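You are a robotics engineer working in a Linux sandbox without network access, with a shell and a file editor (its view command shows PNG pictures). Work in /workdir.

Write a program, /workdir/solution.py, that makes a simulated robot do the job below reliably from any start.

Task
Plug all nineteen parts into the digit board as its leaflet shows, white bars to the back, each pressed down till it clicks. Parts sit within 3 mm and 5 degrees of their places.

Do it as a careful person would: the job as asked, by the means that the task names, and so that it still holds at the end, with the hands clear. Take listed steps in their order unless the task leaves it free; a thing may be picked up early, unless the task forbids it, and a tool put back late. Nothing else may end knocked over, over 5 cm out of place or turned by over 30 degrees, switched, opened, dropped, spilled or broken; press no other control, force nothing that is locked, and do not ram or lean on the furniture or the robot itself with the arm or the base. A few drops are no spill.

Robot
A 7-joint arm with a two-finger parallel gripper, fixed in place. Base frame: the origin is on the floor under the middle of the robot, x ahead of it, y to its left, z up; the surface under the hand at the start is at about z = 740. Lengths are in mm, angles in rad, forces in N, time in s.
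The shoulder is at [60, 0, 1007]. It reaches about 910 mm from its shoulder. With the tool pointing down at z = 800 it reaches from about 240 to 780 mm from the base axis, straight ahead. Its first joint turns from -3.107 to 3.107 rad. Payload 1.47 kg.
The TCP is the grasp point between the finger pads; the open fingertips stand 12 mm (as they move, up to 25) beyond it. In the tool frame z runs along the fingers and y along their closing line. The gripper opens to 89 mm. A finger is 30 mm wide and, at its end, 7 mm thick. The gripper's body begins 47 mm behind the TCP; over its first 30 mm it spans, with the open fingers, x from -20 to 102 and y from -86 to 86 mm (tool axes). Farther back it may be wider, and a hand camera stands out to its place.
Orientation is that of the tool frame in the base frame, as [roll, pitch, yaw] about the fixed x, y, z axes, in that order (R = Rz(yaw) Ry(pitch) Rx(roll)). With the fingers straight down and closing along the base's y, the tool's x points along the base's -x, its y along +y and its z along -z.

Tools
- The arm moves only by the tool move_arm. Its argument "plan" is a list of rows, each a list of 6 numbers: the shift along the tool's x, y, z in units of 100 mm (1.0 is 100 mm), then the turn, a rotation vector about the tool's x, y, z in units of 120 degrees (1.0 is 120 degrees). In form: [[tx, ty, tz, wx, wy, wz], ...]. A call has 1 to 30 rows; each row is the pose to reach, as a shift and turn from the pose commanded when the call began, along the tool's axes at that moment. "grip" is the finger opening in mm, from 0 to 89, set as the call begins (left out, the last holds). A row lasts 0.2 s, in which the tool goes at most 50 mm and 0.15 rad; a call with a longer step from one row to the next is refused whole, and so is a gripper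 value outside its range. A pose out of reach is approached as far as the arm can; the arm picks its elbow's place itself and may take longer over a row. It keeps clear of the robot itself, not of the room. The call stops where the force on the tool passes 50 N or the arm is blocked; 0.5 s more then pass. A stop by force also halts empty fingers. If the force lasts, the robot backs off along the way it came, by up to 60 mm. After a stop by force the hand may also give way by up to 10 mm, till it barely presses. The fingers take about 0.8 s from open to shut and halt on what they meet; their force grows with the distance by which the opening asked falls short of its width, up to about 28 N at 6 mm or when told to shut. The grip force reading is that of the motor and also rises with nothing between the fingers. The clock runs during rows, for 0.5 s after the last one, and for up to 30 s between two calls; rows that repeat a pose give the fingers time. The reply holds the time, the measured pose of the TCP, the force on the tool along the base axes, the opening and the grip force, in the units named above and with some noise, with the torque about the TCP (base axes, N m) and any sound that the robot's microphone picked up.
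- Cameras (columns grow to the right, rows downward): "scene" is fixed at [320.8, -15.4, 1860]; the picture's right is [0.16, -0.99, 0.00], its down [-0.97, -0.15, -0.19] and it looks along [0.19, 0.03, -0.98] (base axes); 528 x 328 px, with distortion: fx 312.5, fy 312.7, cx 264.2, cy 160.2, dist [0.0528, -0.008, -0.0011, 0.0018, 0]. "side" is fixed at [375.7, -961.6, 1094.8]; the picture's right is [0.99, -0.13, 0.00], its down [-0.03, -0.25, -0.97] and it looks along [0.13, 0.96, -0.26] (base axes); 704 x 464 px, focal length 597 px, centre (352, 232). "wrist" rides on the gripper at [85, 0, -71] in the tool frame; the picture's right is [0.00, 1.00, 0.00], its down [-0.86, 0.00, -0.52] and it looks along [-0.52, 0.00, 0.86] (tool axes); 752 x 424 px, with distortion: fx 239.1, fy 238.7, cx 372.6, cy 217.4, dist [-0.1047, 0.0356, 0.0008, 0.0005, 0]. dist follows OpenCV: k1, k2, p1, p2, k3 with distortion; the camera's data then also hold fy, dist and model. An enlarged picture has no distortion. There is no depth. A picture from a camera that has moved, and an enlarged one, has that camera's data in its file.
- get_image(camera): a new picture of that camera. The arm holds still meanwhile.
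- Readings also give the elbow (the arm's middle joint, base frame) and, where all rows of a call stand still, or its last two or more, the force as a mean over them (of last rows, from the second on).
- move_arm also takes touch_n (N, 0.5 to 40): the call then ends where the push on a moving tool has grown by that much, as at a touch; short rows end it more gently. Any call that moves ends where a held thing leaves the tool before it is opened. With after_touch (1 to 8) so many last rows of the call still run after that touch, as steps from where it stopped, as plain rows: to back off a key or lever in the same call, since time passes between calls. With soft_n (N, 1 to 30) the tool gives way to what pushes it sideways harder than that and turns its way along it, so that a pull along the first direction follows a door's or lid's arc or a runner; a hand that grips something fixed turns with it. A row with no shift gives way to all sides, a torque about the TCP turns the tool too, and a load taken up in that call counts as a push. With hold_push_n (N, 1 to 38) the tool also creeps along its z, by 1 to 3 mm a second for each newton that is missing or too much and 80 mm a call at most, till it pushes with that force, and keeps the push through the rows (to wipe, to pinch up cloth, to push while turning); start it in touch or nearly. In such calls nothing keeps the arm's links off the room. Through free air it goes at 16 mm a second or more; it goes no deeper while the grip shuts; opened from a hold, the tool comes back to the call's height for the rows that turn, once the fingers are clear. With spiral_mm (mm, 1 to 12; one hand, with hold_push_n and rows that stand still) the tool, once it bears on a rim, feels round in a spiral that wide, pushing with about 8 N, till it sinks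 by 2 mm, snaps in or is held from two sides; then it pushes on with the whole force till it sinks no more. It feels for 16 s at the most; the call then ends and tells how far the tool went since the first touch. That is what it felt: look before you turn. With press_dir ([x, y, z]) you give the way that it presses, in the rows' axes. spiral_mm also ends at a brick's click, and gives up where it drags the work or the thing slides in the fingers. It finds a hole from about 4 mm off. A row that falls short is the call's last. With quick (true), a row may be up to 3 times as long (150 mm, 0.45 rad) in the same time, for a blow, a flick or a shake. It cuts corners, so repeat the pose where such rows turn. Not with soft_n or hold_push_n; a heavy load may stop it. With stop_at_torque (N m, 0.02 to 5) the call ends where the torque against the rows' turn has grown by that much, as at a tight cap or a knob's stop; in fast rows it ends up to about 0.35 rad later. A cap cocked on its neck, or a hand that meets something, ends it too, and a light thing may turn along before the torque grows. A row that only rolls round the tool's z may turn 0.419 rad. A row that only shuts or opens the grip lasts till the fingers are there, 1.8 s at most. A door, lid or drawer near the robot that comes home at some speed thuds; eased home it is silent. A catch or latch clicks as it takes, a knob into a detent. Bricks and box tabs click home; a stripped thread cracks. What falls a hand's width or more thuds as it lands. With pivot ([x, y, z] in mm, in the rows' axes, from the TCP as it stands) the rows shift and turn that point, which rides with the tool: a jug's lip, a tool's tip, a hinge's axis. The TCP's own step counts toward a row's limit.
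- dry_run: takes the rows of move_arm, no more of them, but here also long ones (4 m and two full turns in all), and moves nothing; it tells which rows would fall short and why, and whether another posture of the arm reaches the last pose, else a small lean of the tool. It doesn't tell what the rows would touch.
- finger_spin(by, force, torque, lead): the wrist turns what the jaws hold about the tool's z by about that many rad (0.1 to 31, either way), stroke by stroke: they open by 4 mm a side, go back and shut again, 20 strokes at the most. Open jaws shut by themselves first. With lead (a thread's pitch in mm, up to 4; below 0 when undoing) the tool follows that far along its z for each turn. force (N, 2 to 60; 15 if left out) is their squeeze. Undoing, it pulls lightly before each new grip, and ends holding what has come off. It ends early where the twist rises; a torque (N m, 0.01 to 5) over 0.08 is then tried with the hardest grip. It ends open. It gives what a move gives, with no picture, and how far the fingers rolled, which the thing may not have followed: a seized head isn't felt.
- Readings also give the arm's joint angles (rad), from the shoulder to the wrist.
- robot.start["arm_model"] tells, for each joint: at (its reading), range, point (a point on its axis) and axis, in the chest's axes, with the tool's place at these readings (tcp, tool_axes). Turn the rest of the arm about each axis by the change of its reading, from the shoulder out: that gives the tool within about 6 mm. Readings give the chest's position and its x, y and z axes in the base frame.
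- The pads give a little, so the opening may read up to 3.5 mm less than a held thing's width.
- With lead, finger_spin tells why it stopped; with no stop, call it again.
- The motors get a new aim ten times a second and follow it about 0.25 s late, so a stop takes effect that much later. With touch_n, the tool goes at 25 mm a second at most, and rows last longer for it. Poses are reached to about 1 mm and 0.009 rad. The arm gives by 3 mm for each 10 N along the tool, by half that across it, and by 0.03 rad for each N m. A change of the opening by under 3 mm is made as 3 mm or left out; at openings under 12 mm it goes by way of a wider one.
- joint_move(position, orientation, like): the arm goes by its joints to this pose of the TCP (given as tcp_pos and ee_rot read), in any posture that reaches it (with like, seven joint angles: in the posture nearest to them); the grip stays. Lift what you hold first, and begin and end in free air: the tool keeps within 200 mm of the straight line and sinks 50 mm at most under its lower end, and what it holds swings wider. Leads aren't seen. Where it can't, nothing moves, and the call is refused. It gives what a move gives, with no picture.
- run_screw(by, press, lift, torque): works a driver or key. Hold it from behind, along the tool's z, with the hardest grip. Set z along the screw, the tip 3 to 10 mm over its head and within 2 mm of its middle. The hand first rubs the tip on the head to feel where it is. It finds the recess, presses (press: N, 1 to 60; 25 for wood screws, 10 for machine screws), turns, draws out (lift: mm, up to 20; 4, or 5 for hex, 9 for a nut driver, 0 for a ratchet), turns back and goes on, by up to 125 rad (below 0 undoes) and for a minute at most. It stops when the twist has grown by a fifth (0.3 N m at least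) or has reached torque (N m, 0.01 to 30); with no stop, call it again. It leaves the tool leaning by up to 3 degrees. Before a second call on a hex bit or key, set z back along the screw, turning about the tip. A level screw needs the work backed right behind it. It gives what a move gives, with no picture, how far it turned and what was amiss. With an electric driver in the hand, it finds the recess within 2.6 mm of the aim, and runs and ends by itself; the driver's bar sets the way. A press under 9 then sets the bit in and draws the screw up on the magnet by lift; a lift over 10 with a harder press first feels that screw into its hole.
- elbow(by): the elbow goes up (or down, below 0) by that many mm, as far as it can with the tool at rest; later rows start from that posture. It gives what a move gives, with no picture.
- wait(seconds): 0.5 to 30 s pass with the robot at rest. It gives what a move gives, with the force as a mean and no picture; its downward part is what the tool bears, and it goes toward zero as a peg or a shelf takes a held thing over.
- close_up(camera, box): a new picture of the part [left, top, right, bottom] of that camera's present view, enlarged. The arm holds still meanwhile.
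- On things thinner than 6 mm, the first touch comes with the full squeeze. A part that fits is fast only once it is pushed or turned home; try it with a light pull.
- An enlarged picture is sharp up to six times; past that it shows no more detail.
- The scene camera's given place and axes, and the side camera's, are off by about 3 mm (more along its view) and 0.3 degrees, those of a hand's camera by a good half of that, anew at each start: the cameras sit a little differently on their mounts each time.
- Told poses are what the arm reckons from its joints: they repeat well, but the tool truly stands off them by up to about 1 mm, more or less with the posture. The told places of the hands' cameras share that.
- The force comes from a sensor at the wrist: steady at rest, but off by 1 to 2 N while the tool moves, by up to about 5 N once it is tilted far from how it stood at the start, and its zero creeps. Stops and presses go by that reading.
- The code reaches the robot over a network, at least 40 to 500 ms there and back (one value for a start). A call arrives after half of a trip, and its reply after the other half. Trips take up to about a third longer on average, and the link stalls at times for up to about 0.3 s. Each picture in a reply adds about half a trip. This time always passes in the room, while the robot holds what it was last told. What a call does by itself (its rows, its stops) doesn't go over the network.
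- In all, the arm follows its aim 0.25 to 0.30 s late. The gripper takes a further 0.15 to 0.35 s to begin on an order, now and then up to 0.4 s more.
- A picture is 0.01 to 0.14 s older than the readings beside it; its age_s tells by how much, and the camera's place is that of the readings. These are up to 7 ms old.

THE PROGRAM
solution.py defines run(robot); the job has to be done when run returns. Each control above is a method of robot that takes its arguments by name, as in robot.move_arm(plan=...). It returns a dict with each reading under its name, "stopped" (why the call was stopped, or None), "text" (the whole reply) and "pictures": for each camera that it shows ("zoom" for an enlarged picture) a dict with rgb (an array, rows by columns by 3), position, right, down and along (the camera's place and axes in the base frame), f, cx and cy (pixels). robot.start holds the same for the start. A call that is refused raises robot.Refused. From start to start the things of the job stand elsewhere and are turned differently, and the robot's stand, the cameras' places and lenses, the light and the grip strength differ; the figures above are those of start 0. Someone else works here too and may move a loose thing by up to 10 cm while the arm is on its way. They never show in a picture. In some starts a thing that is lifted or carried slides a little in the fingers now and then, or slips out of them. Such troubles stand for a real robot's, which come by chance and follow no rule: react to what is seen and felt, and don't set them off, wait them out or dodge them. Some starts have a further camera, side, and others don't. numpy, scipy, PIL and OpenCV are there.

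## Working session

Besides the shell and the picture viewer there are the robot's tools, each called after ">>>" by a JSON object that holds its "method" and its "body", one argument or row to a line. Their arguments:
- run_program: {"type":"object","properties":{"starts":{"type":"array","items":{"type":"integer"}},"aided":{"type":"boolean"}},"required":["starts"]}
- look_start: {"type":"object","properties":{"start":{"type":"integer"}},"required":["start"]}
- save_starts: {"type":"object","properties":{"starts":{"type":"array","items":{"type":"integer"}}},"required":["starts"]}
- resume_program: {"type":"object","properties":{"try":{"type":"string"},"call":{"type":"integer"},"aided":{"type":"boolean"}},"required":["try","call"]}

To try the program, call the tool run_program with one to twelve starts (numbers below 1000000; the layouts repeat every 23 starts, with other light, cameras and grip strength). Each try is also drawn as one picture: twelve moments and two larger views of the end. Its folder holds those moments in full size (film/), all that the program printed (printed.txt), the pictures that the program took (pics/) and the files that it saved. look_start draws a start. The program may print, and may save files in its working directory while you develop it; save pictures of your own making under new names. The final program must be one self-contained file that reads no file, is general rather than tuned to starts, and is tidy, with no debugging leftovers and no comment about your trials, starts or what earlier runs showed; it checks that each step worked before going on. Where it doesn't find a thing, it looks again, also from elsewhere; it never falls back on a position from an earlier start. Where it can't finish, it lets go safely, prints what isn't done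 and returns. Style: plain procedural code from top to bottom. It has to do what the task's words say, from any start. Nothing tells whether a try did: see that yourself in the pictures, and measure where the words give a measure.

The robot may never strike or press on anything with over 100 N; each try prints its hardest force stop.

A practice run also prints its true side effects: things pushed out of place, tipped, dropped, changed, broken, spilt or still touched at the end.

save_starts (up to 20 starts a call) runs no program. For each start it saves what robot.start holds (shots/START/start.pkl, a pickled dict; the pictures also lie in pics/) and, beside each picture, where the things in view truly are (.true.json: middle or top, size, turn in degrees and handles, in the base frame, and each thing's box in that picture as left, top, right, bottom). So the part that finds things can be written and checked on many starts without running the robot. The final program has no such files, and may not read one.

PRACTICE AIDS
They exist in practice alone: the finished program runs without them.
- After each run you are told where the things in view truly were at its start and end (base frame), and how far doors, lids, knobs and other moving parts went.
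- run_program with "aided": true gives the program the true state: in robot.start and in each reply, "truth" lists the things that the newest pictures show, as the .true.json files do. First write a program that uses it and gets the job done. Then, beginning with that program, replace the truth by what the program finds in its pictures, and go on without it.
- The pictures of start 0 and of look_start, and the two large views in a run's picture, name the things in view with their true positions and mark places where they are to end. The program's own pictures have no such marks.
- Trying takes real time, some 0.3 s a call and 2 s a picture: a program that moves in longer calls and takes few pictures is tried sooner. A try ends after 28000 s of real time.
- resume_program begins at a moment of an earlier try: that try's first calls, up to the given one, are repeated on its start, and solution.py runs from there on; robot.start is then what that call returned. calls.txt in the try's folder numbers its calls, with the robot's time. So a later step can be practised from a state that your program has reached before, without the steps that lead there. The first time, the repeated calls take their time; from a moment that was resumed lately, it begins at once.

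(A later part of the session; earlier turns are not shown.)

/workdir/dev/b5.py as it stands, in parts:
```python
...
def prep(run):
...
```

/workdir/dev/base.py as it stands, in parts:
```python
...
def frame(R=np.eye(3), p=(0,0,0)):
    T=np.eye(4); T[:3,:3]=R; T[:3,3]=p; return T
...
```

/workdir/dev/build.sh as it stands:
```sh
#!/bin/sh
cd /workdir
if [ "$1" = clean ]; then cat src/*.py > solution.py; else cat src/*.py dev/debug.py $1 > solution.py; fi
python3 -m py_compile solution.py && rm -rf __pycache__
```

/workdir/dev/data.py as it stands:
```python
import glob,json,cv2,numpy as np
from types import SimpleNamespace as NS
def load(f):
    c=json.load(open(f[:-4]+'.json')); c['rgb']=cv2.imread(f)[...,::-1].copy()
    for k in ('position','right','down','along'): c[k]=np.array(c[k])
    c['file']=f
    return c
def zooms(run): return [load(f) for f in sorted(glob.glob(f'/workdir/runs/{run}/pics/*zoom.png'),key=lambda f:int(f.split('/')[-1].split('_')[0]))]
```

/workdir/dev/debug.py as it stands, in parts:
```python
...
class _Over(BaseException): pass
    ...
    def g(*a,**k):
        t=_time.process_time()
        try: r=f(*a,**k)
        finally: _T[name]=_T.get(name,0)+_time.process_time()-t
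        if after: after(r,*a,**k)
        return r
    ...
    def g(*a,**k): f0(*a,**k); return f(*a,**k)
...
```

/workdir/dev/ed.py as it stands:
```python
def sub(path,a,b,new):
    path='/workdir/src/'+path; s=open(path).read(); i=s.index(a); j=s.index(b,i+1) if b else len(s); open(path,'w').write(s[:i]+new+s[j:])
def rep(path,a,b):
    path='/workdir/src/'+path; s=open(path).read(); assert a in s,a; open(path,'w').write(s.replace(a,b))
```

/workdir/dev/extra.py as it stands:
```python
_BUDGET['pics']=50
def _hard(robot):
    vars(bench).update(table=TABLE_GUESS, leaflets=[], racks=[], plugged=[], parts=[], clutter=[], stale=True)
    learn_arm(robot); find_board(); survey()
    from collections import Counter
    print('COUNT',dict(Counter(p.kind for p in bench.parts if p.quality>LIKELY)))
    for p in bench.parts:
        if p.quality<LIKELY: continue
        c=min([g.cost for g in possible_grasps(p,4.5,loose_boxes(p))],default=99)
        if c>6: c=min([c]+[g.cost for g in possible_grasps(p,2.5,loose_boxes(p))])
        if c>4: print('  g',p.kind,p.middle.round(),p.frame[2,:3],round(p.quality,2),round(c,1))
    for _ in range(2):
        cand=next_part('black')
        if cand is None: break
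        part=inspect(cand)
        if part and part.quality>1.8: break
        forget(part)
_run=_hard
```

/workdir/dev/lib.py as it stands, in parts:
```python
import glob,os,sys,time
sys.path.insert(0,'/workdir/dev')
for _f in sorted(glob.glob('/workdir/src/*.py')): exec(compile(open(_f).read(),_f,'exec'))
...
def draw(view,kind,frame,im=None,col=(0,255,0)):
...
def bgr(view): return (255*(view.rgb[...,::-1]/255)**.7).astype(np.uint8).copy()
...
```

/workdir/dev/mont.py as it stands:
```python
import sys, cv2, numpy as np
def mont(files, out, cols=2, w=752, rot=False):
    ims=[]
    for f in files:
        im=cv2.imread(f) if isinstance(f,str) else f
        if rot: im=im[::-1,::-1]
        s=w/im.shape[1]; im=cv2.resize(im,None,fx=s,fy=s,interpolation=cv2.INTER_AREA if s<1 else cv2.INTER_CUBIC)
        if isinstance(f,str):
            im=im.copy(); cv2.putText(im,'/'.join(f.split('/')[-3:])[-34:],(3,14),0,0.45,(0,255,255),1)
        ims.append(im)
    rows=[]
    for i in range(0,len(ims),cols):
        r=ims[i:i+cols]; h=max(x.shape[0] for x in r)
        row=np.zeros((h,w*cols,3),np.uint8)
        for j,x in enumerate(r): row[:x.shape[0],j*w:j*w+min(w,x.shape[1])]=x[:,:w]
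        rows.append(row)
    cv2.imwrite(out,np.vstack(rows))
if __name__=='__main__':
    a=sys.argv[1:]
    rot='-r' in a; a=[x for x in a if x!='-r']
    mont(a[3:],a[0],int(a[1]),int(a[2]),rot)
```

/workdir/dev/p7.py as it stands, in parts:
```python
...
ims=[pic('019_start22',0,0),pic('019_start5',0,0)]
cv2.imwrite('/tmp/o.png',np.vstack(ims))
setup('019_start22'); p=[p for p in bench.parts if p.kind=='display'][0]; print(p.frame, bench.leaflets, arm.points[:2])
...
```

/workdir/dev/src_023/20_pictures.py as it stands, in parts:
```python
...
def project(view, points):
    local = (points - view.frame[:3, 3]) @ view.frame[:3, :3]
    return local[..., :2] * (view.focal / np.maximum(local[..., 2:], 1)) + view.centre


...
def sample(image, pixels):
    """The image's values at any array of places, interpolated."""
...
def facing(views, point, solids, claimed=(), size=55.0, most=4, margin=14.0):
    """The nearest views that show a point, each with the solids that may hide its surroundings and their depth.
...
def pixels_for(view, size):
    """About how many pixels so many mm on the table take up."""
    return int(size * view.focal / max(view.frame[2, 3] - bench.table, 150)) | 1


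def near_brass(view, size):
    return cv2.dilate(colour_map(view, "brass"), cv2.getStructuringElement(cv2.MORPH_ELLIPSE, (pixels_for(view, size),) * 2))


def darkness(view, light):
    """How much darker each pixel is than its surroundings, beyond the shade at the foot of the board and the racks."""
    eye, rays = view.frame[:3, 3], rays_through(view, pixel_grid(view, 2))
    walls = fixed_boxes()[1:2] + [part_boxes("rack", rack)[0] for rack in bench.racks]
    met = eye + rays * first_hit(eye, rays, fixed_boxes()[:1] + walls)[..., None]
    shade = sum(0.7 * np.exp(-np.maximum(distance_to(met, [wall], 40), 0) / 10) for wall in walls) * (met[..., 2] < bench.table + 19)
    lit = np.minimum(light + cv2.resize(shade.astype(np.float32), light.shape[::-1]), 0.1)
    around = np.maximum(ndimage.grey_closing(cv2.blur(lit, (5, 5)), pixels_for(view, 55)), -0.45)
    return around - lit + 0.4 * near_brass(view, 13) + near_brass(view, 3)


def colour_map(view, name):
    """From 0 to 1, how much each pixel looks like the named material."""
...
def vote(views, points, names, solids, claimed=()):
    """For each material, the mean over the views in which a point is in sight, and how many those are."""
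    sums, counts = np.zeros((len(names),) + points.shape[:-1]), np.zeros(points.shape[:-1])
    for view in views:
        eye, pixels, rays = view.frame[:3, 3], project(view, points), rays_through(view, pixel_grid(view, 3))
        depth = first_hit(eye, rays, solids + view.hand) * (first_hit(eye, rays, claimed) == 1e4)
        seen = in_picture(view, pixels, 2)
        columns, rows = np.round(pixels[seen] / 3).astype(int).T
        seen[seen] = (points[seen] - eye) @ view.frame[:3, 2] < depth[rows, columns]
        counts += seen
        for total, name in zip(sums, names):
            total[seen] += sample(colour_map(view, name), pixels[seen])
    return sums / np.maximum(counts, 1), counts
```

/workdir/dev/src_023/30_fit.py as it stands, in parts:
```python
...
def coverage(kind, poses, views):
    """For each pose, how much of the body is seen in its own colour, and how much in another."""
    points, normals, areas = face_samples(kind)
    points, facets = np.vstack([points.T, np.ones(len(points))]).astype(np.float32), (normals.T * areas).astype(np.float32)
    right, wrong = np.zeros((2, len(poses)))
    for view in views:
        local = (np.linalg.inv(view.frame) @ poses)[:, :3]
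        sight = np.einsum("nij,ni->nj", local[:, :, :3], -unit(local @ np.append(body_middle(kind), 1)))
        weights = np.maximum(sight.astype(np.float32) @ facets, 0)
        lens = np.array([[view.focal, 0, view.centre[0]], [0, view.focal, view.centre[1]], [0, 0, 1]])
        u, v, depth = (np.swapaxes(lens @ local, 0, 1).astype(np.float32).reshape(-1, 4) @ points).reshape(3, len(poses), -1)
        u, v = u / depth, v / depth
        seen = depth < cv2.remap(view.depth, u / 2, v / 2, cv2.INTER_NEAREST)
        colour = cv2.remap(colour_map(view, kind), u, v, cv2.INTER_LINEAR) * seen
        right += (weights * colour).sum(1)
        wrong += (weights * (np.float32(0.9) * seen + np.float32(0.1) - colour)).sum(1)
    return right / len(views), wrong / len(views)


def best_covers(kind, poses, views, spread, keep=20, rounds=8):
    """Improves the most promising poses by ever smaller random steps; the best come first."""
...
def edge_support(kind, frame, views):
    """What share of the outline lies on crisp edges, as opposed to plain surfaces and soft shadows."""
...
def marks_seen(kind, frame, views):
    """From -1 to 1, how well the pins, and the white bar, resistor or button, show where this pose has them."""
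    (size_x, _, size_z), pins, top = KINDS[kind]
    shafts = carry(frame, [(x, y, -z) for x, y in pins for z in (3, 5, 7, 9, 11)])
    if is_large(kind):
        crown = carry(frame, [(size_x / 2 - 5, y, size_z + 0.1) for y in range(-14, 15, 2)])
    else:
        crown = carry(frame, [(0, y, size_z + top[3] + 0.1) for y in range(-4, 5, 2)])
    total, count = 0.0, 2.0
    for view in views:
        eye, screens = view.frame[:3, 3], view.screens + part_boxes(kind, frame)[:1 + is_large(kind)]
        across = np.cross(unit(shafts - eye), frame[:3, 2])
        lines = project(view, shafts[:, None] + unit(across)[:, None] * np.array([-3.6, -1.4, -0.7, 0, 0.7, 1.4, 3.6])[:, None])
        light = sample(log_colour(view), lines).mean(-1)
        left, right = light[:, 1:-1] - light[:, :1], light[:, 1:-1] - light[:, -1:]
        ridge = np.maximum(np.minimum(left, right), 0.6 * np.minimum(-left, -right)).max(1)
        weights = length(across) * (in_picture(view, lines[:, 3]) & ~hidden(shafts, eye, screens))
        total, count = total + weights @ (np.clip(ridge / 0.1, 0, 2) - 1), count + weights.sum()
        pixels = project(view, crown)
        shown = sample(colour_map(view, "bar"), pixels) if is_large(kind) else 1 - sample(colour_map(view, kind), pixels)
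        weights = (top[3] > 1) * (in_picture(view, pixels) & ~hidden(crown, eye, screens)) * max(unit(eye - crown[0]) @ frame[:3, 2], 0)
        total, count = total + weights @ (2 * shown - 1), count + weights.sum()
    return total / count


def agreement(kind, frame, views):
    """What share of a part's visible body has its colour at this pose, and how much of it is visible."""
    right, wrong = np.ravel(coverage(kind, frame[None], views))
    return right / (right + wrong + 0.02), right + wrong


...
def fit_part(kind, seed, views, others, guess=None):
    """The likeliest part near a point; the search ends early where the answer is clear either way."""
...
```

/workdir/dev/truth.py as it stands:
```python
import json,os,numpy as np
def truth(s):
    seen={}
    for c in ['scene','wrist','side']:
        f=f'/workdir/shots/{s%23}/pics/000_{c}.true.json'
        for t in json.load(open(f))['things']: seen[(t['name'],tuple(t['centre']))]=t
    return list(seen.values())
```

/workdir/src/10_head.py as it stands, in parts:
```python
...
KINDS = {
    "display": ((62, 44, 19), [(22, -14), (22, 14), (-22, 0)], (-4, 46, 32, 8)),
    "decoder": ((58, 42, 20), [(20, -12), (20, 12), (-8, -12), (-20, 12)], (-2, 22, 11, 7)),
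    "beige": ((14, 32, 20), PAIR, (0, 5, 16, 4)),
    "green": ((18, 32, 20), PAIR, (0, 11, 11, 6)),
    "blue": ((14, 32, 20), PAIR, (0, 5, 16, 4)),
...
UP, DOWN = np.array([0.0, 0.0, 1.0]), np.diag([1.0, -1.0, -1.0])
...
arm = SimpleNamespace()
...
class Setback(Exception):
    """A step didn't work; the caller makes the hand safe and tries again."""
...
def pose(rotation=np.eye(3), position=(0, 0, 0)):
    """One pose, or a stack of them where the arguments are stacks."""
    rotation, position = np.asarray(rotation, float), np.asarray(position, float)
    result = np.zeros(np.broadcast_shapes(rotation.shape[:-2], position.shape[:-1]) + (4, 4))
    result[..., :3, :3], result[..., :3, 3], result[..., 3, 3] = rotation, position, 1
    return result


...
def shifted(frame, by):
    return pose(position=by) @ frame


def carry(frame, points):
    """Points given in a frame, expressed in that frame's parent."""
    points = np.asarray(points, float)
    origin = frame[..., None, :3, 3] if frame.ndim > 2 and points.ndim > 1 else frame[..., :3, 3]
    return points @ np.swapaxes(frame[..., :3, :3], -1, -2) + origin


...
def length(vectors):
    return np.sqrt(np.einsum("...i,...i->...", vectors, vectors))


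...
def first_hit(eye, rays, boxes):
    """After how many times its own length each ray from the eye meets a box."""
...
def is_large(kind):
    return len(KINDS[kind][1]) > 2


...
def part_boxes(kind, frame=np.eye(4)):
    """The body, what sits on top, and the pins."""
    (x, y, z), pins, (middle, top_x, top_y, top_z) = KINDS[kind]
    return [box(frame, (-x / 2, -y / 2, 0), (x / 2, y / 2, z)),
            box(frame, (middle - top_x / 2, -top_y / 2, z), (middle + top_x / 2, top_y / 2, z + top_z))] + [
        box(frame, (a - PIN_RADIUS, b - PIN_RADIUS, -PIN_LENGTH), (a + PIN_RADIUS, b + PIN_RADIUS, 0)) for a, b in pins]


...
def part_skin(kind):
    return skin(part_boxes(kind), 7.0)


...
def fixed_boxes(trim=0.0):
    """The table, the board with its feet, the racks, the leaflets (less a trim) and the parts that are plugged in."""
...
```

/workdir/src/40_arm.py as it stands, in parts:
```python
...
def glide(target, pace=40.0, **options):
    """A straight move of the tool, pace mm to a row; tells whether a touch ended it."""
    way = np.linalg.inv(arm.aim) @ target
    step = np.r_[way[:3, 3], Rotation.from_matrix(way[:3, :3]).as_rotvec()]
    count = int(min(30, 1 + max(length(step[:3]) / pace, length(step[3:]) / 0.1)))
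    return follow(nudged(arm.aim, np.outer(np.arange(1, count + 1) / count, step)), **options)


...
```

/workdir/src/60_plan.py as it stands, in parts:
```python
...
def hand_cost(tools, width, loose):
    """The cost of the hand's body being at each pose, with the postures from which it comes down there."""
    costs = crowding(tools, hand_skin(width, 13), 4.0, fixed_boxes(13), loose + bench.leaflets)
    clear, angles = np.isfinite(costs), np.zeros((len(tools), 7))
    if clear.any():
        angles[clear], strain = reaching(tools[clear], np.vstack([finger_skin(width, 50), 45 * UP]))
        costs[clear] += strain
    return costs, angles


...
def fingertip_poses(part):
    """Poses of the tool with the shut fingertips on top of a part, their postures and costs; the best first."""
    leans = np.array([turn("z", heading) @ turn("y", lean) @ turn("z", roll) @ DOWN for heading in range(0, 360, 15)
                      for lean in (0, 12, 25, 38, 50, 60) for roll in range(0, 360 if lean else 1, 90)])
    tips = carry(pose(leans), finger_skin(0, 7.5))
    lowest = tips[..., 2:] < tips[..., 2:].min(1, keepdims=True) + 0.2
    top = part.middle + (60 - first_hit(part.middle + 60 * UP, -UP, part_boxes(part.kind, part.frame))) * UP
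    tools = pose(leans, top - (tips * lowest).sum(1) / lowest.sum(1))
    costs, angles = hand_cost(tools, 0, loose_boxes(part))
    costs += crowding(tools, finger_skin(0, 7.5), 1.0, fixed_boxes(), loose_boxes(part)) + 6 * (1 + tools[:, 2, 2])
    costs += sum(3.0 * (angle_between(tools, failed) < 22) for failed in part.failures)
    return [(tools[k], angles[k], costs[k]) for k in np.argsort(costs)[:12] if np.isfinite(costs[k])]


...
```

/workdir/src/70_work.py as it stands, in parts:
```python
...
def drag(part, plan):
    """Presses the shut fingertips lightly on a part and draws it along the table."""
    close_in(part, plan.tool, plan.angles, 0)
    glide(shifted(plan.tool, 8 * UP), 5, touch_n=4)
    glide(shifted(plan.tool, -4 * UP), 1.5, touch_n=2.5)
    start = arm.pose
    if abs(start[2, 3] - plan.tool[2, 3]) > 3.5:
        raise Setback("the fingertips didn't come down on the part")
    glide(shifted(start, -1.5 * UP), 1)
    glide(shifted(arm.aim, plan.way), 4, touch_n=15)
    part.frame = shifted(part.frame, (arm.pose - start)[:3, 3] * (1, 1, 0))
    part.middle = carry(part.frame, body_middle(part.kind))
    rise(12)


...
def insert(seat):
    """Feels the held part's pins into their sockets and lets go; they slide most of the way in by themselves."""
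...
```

```bash
cd /workdir/dev; cat > /tmp/e.py <<'EOF'
import sys; sys.path.insert(0,'/workdir/dev')
from ed import *
rep('60_plan.py','fixed_boxes(13)','fixed_boxes(16)')
rep('60_plan.py','''    top = part.middle + (60 - first_hit(part.middle + 60 * UP, -UP, part_boxes(part.kind, part.frame))) * UP
''','''    surface = carry(part.frame, part_skin(part.kind))
    top = surface[surface[:, 2] > surface[:, 2].max() - 2].mean(0)
''')
sub('70_work.py','''    glide(shifted(plan.tool, -4 * UP), 1.5''','''    part.frame = shifted(part.frame, (arm.pose''','''    if not glide(shifted(plan.tool, -4 * UP), 1.5, touch_n=2.5) or arm.pose[2, 3] > plan.tool[2, 3] + 5:
        raise Setback("the fingertips didn't come down on the part")
    start = arm.pose
    glide(shifted(start, plan.way), 4, hold_push_n=4, press_dir=(-start[2, :3]).tolist())
''')
rep('20_pictures.py' if 0 else '30_fit.py','''        shown = sample(colour_map(view, "bar"), pixels) if is_large(kind) else 1 - sample(colour_map(view, kind), pixels)
        weights = (top[3] > 1) * (in_picture''','''        marked = colour_map(view, "bar") if is_large(kind) else near_brass(view, 2) if kind == "black" else 1 - colour_map(view, kind)
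        shown = sample(marked, pixels)
        weights = (kind != "red") * (in_picture''')
sub('20_pictures.py','def near_brass','def darkness','''def near_brass(view, size):
    """How much the most brass-like pixel within a circle of so many mm looks like brass."""
    if size not in view.maps:
        disc = cv2.getStructuringElement(cv2.MORPH_ELLIPSE, (pixels_for(view, size),) * 2)
        view.maps[size] = cv2.dilate(colour_map(view, "brass"), disc)
    return view.maps[size]


''')
EOF
python3 /tmp/e.py; OMP_NUM_THREADS=1 python3 b5.py
```

```text
019_start0 0 n18/18 min1.80 8s 2.00[ 544. -363.  746.][-1.  0.  0.] 1.32 1.21 1.04
020_start24 1 n18/18 min1.84 7s 1.93[ 351. -169.  745.][-1.   -0.03 -0.03] 1.15
020_start25 2 n18/18 min1.98 7s 2.01[ 405. -234.  746.][ 1.    0.02 -0.09] 1.21 1.06
020_start26 3 n18/18 min2.05 7s 1.92[ 409. -292.  746.][ 1. -0.  0.] 1.47[733. 157. 761.][ 0.14 -0.99 -0.01]
020_start27 4 n18/18 min1.66 8s 1.30 1.25 1.10 1.05
019_start5 5 n18/18 min1.90 8s 2.02[ 615. -490.  745.][ 1. -0.  0.] 1.29 1.02
019_start6 6 n18/18 min1.89 7s 1.99[ 442. -172.  745.][ 1. -0.  0.] 1.44 1.05 1.03
019_start7 7 n18/18 min2.01 8s 1.33 1.13 1.12
020_start31 8 n18/18 min1.83 7s 1.99[346.  50. 746.][ 1. -0. -0.] 1.02
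020_start32 9 n18/18 min2.03 7s 2.01[ 769. -250.  746.][-1. -0.  0.] 1.07 1.03
021_start33 10 n18/18 min1.90 7s 2.05[ 358. -176.  745.][1.   0.01 0.04] 1.23
021_start34 11 n18/18 min2.07 9s 1.64[ 387. -220.  745.][ 0.98  0.19 -0.03]
021_start35 12 n18/18 min2.03 8s 2.04[ 436. -141.  746.][-1. -0.  0.] 1.29 1.01
021_start36 13 n18/18 min1.76 9s 1.82[ 333. -145.  745.][1. 0. 0.] 1.27
021_start37 14 n18/18 min2.04 9s 1.96[ 807. -357.  746.][ 0.99  0.09 -0.04] 1.17 1.16 1.07
021_start38 15 n18/18 min1.99 10s 2.01[ 452. -181.  749.][0.95 0.32 0.03] 1.39 1.07
022_start39 16 n18/18 min2.09 10s 2.06[ 367. -210.  747.][ 0.99 -0.02 -0.1 ] 1.10 1.03 1.00
022_start40 17 n18/18 min2.04 10s 2.09[429. -45. 746.][ 1.    0.01 -0.  ] 1.18 1.00
022_start41 18 n18/18 min1.83 11s 1.85[739. -43. 746.][0.99 0.1  0.02] 1.35 1.28 1.13 1.10
022_start42 19 n18/18 min1.96 10s 1.89[ 360. -224.  747.][-1.    0.07 -0.07] 1.19
022_start43 20 n18/18 min1.94 9s 1.97[ 353. -190.  745.][ 1.   -0.04 -0.08] 1.09 1.07
022_start44 21 n18/18 min1.94 8s 2.02[ 435. -293.  746.][ 1.   -0.09  0.01] 1.18 1.14 1.03
019_start22 22 n18/18 min1.96 8s 2.02[406. -65. 746.][ 1.  0. -0.] 1.27 1.12 1.06
```

```bash
cd /workdir/dev; cat > v5.py <<'EOF'
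from lib import *
import b5
rows=[]
for run,pt in (('020_start27',(616,-77,770)),('019_start7',(567,-271,760))):
    V=b5.prep(run); pt=np.array(pt,float); ims=[]
    near=facing(V,pt,fixed_boxes())
    P=[fit_part('black',pt,near,[]) for i in range(3)]
    for p in P: print(p.middle,round(p.quality,2),p.frame[2,:3],np.round([agreement('black',p.frame,near)[0],edge_support('black',p.frame,near),marks_seen('black',p.frame,near)],2))
    p=max(P,key=lambda p:p.quality)
    for v in near:
        c=project(v,pt); h=int(35*v.focal/length(v.frame[:3,3]-pt)); g=lambda im:cv2.resize(cv2.getRectSubPix(im,(2*h,2*h),tuple(map(float,c))),(200,200))
        m=np.dstack([colour_map(v,'black'),colour_map(v,'black')*.6,colour_map(v,'brass')])
        ims.append(np.vstack([g(bgr(v)),g((m*255).astype(np.uint8)),g(draw(v,'black',p.frame))]))
    rows.append(np.hstack(ims))
cv2.imwrite('/tmp/o.png',np.hstack(rows))
EOF
OMP_NUM_THREADS=1 python3 v5.py
```

```text
[614.78 -81.18 766.25] 0.62 [-0.06  1.    0.07] [ 0.81  0.69 -0.72]
[614.96 -80.07 767.23] 0.52 [-0.06  0.95  0.3 ] [ 0.8   0.64 -0.73]
[614.79 -81.03 766.4 ] 0.58 [ 0.07 -0.99  0.1 ] [ 0.81  0.66 -0.72]
[ 573.29 -268.54  761.78] 0.99 [-0.82 -0.45 -0.35] [ 0.95  0.36 -0.79]
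[ 573.7  -268.07  761.41] 0.98 [ 0.8   0.35 -0.5 ] [ 0.95  0.35 -0.8 ]
[ 574.99 -268.83  757.84] 1.15 [ 0.75 -0.12 -0.65] [ 0.95  0.35 -0.37]
```

View /tmp/o.png

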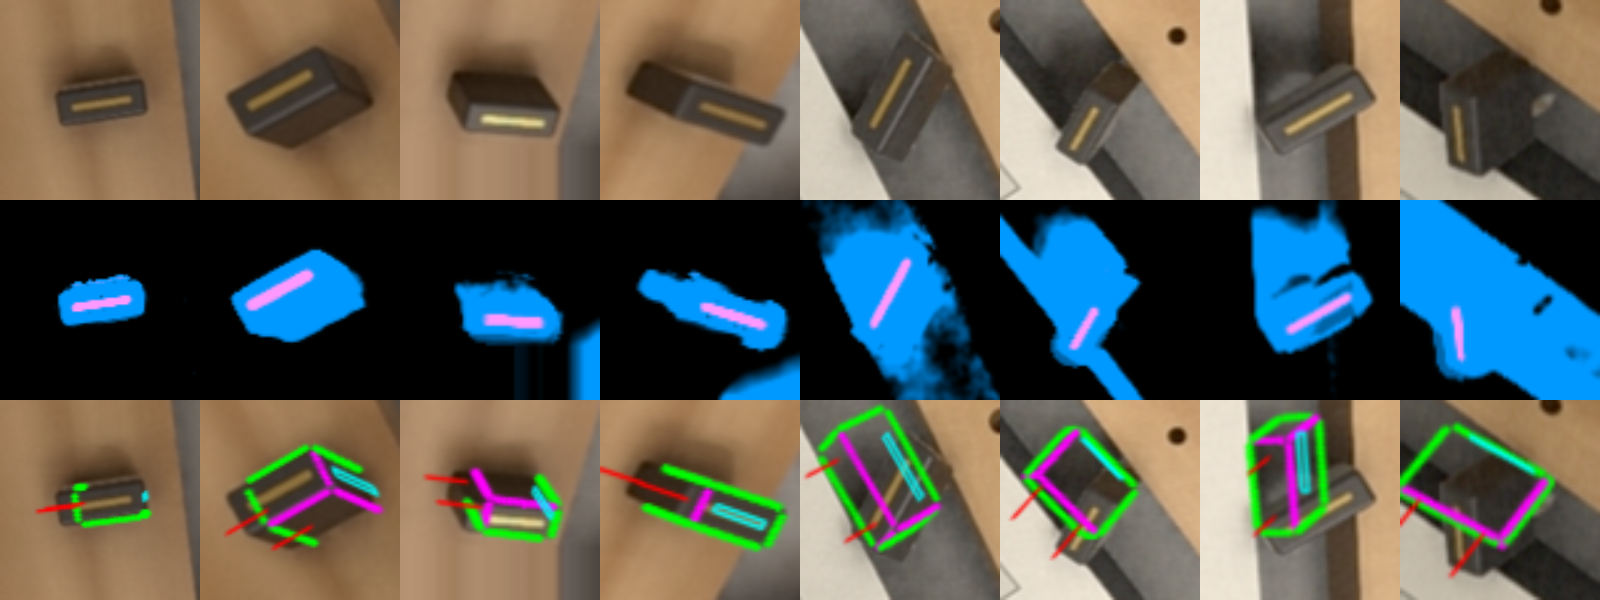

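```bash
cd /workdir/dev; cat > /tmp/e.py <<'EOF'
import sys; sys.path.insert(0,'/workdir/dev')
from ed import *
rep('30_fit.py','''        wrong += (weights * (np.float32(0.9) * seen + np.float32(0.1) - colour)).sum(1)
''','''        wrong += (weights * (np.float32(0.9) * seen + np.float32(0.1) - colour)).sum(1)
        if kind == "black":
            strip = project(view, carry(poses, [(0, y, KINDS[kind][0][2]) for y in range(-9, 10, 3)]))
            right += np.clip(sight[:, 2], 0, 0.4) * sum(sample(near_brass(view, size), strip).mean(1) for size in (2, 6))
''')
rep('30_fit.py','''"""For each pose, how much of the body is seen in its own colour, and how much in another."""''','''"""For each pose, how much of the body is seen in its own colour, and how much in another.

    The black link looks like any shadow, so its brass strip counts extra.
    """''')
EOF
python3 /tmp/e.py; OMP_NUM_THREADS=1 python3 v5.py;  OMP_NUM_THREADS=1 python3 b5.py
```

```text
[614.92 -77.52 770.2 ] 2.07 [-0.  0.  1.] [0.85 0.87 0.9 ]
[614.92 -77.53 770.2 ] 2.06 [ 0. -0.  1.] [0.85 0.85 0.9 ]
[614.91 -77.53 770.18] 2.06 [ 0. -0.  1.] [0.85 0.85 0.9 ]
[ 565.34 -271.06  767.05] 1.88 [0.17 0.28 0.95] [0.94 0.58 0.9 ]
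[ 565.34 -271.06  767.06] 1.88 [0.17 0.28 0.95] [0.94 0.58 0.9 ]
[ 565.34 -271.07  767.07] 1.88 [0.17 0.27 0.95] [0.94 0.57 0.9 ]
019_start0 0 n18/18 min1.80 12s 2.04[ 544. -363.  745.][-0.99  0.06  0.09] 1.33 1.21 1.01
020_start24 1 n18/18 min1.84 9s 1.93[ 351. -169.  745.][-1.   -0.03 -0.03] 1.15
020_start25 2 n18/18 min1.98 11s 2.01[ 405. -234.  746.][ 1.    0.02 -0.09] 1.21 1.08 1.06
020_start26 3 n18/18 min2.05 11s 1.92[ 409. -292.  746.][ 1. -0.  0.] 1.47[733. 157. 761.][ 0.14 -0.99 -0.01]
020_start27 4 n18/18 min1.66 11s 2.04[616. -77. 770.][ 0. -0.  1.] 1.35 1.23 1.10 1.05
019_start5 5 n18/18 min1.90 10s 2.02[ 615. -490.  745.][-1. -0.  0.] 1.26 1.02
019_start6 6 n18/18 min1.89 10s 1.98[ 442. -172.  746.][0.99 0.01 0.12] 1.44 1.05
019_start7 7 n18/18 min2.01 12s 1.51[655. 243. 756.][-0.91 -0.37  0.19] 1.28
020_start31 8 n18/18 min1.83 18s 1.99[346.  50. 746.][ 1. -0. -0.] 1.01
020_start32 9 n18/18 min2.03 20s 2.02[ 769. -250.  746.][-1. -0.  0.] 1.03
021_start33 10 n18/18 min1.90 19s 2.05[ 358. -176.  745.][1.   0.01 0.04] 1.23 1.08 1.04
021_start34 11 n18/18 min2.07 16s 1.64[ 387. -220.  745.][ 0.98  0.19 -0.03]
021_start35 12 n18/18 min2.03 16s 2.04[ 436. -141.  746.][-1. -0.  0.] 1.29
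021_start36 13 n18/18 min1.76 21s 1.84[ 333. -145.  745.][1. 0. 0.] 1.17 1.16 1.06 1.03
021_start37 14 n18/18 min2.04 15s 1.96[ 807. -357.  746.][ 0.99  0.09 -0.04] 1.16 1.07
021_start38 15 n18/18 min1.99 13s 2.08[ 452. -181.  748.][0.95 0.31 0.01] 1.39 1.07
022_start39 16 n18/18 min2.09 13s 2.06[ 367. -210.  747.][ 0.99 -0.02 -0.1 ] 1.10 1.07 1.04
022_start40 17 n18/18 min2.04 12s 2.09[429. -45. 746.][ 1.    0.01 -0.  ] 1.22 1.18
022_start41 18 n18/18 min1.83 17s 1.85[739. -43. 746.][0.99 0.1  0.02] 1.35 1.29 1.13 1.10
022_start42 19 n18/18 min1.96 13s 1.89[ 360. -224.  747.][-1.    0.07 -0.07] 1.23 1.19
022_start43 20 n18/18 min1.94 12s 1.97[ 353. -190.  745.][ 1.   -0.04 -0.08] 1.09 1.07
022_start44 21 n18/18 min1.94 12s 1.95[ 435. -293.  747.][1. 0. 0.] 1.18 1.09 1.03
019_start22 22 n18/18 min1.96 12s 2.02[406. -65. 746.][ 1.  0. -0.] 1.27 1.12
```

```bash
cd /workdir/dev; cat > /tmp/e.py <<'EOF'
import sys; sys.path.insert(0,'/workdir/dev')
from ed import *
rep('20_pictures.py','''            total[seen] += sample(colour_map(view, name), pixels[seen])
''','''            shown = colour_map(view, name) * (1 + near_brass(view, 13) if name == "black" else 1)
            total[seen] += sample(shown, pixels[seen])
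''')
EOF
python3 /tmp/e.py;  OMP_NUM_THREADS=1 python3 b5.py
```

```text
019_start0 0 n18/18 min1.80 13s 2.03[ 544. -363.  746.][1. 0. 0.] 1.23 1.21 1.01
020_start24 1 n18/18 min1.84 11s 1.95[ 351. -169.  745.][-1.   -0.02 -0.03] 1.15
020_start25 2 n18/18 min1.98 13s 2.01[ 405. -234.  746.][ 1.    0.02 -0.09] 1.21 1.08 1.06
020_start26 3 n18/18 min2.05 11s 1.92[ 409. -292.  746.][ 1. -0.  0.] 1.47[733. 157. 761.][ 0.14 -0.99 -0.01]
020_start27 4 n18/18 min1.66 13s 2.10[615. -78. 770.][-0. -0.  1.] 1.30 1.29 1.09
019_start5 5 n18/18 min1.90 11s 2.02[ 615. -490.  745.][-1. -0.  0.] 1.13 1.05
019_start6 6 n18/18 min1.89 13s 1.94[ 442. -172.  746.][-0.99  0.    0.12] 1.50[ 778. -278.  749.][ 0.96  0.29 -0.04] 1.23 1.09
019_start7 7 n18/18 min2.01 13s 1.88[ 566. -271.  767.][-0.11 -0.28  0.95] 1.38 1.16 1.10
020_start31 8 n18/18 min1.83 11s 1.98[346.  50. 746.][1. 0. 0.] 1.04
020_start32 9 n18/18 min2.03 11s 2.02[ 769. -250.  746.][-1.  0.  0.] 1.16
021_start33 10 n18/18 min1.90 14s 1.96[ 358. -176.  745.][-1.   -0.03  0.08] 1.19 1.06 1.02 1.00
021_start34 11 n18/18 min2.07 13s 2.00[ 387. -221.  747.][ 1. -0. -0.]
021_start35 12 n18/18 min2.03 11s 2.09[ 437. -141.  745.][1.   0.01 0.03] 1.27 1.15
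021_start36 13 n18/18 min1.76 13s 1.85[ 333. -145.  745.][1. 0. 0.] 1.11 1.07 1.05 1.00
021_start37 14 n18/18 min2.04 12s 1.94[ 807. -357.  746.][ 0.99  0.09 -0.04] 1.15 1.08
021_start38 15 n18/18 min1.99 17s 2.05[ 452. -181.  748.][ 0.95  0.3  -0.01] 1.23 1.20 1.12
022_start39 16 n18/18 min2.09 13s 2.05[ 367. -210.  746.][-1.  0.  0.] 1.22 1.12 1.10
022_start40 17 n18/18 min2.04 11s 2.08[429. -45. 746.][-1.   -0.01  0.  ] 1.08 1.05
022_start41 18 n18/18 min1.83 16s 1.85[739. -43. 746.][-0.99 -0.1  -0.  ] 1.38 1.37 1.14 1.12 1.05
022_start42 19 n18/18 min1.96 11s 1.93[ 360. -225.  746.][-1.  0. -0.] 1.08
022_start43 20 n18/18 min1.94 10s 1.88[ 353. -190.  745.][-1.  0.  0.] 1.05
022_start44 21 n18/18 min1.94 14s 1.95[ 435. -292.  747.][-0.99 -0.12  0.01] 1.17 1.16
019_start22 22 n18/18 min1.96 13s 2.02[406. -65. 746.][-1.    0.    0.01] 1.26 1.10 1.03
```

```bash
cd /workdir; echo "_BUDGET['pics']=330" > dev/extra.py; sh dev/build.sh dev/extra.py; df -h . | tail -1
```

```text
/dev/vda        252G  3.0G   79G   4% /
```

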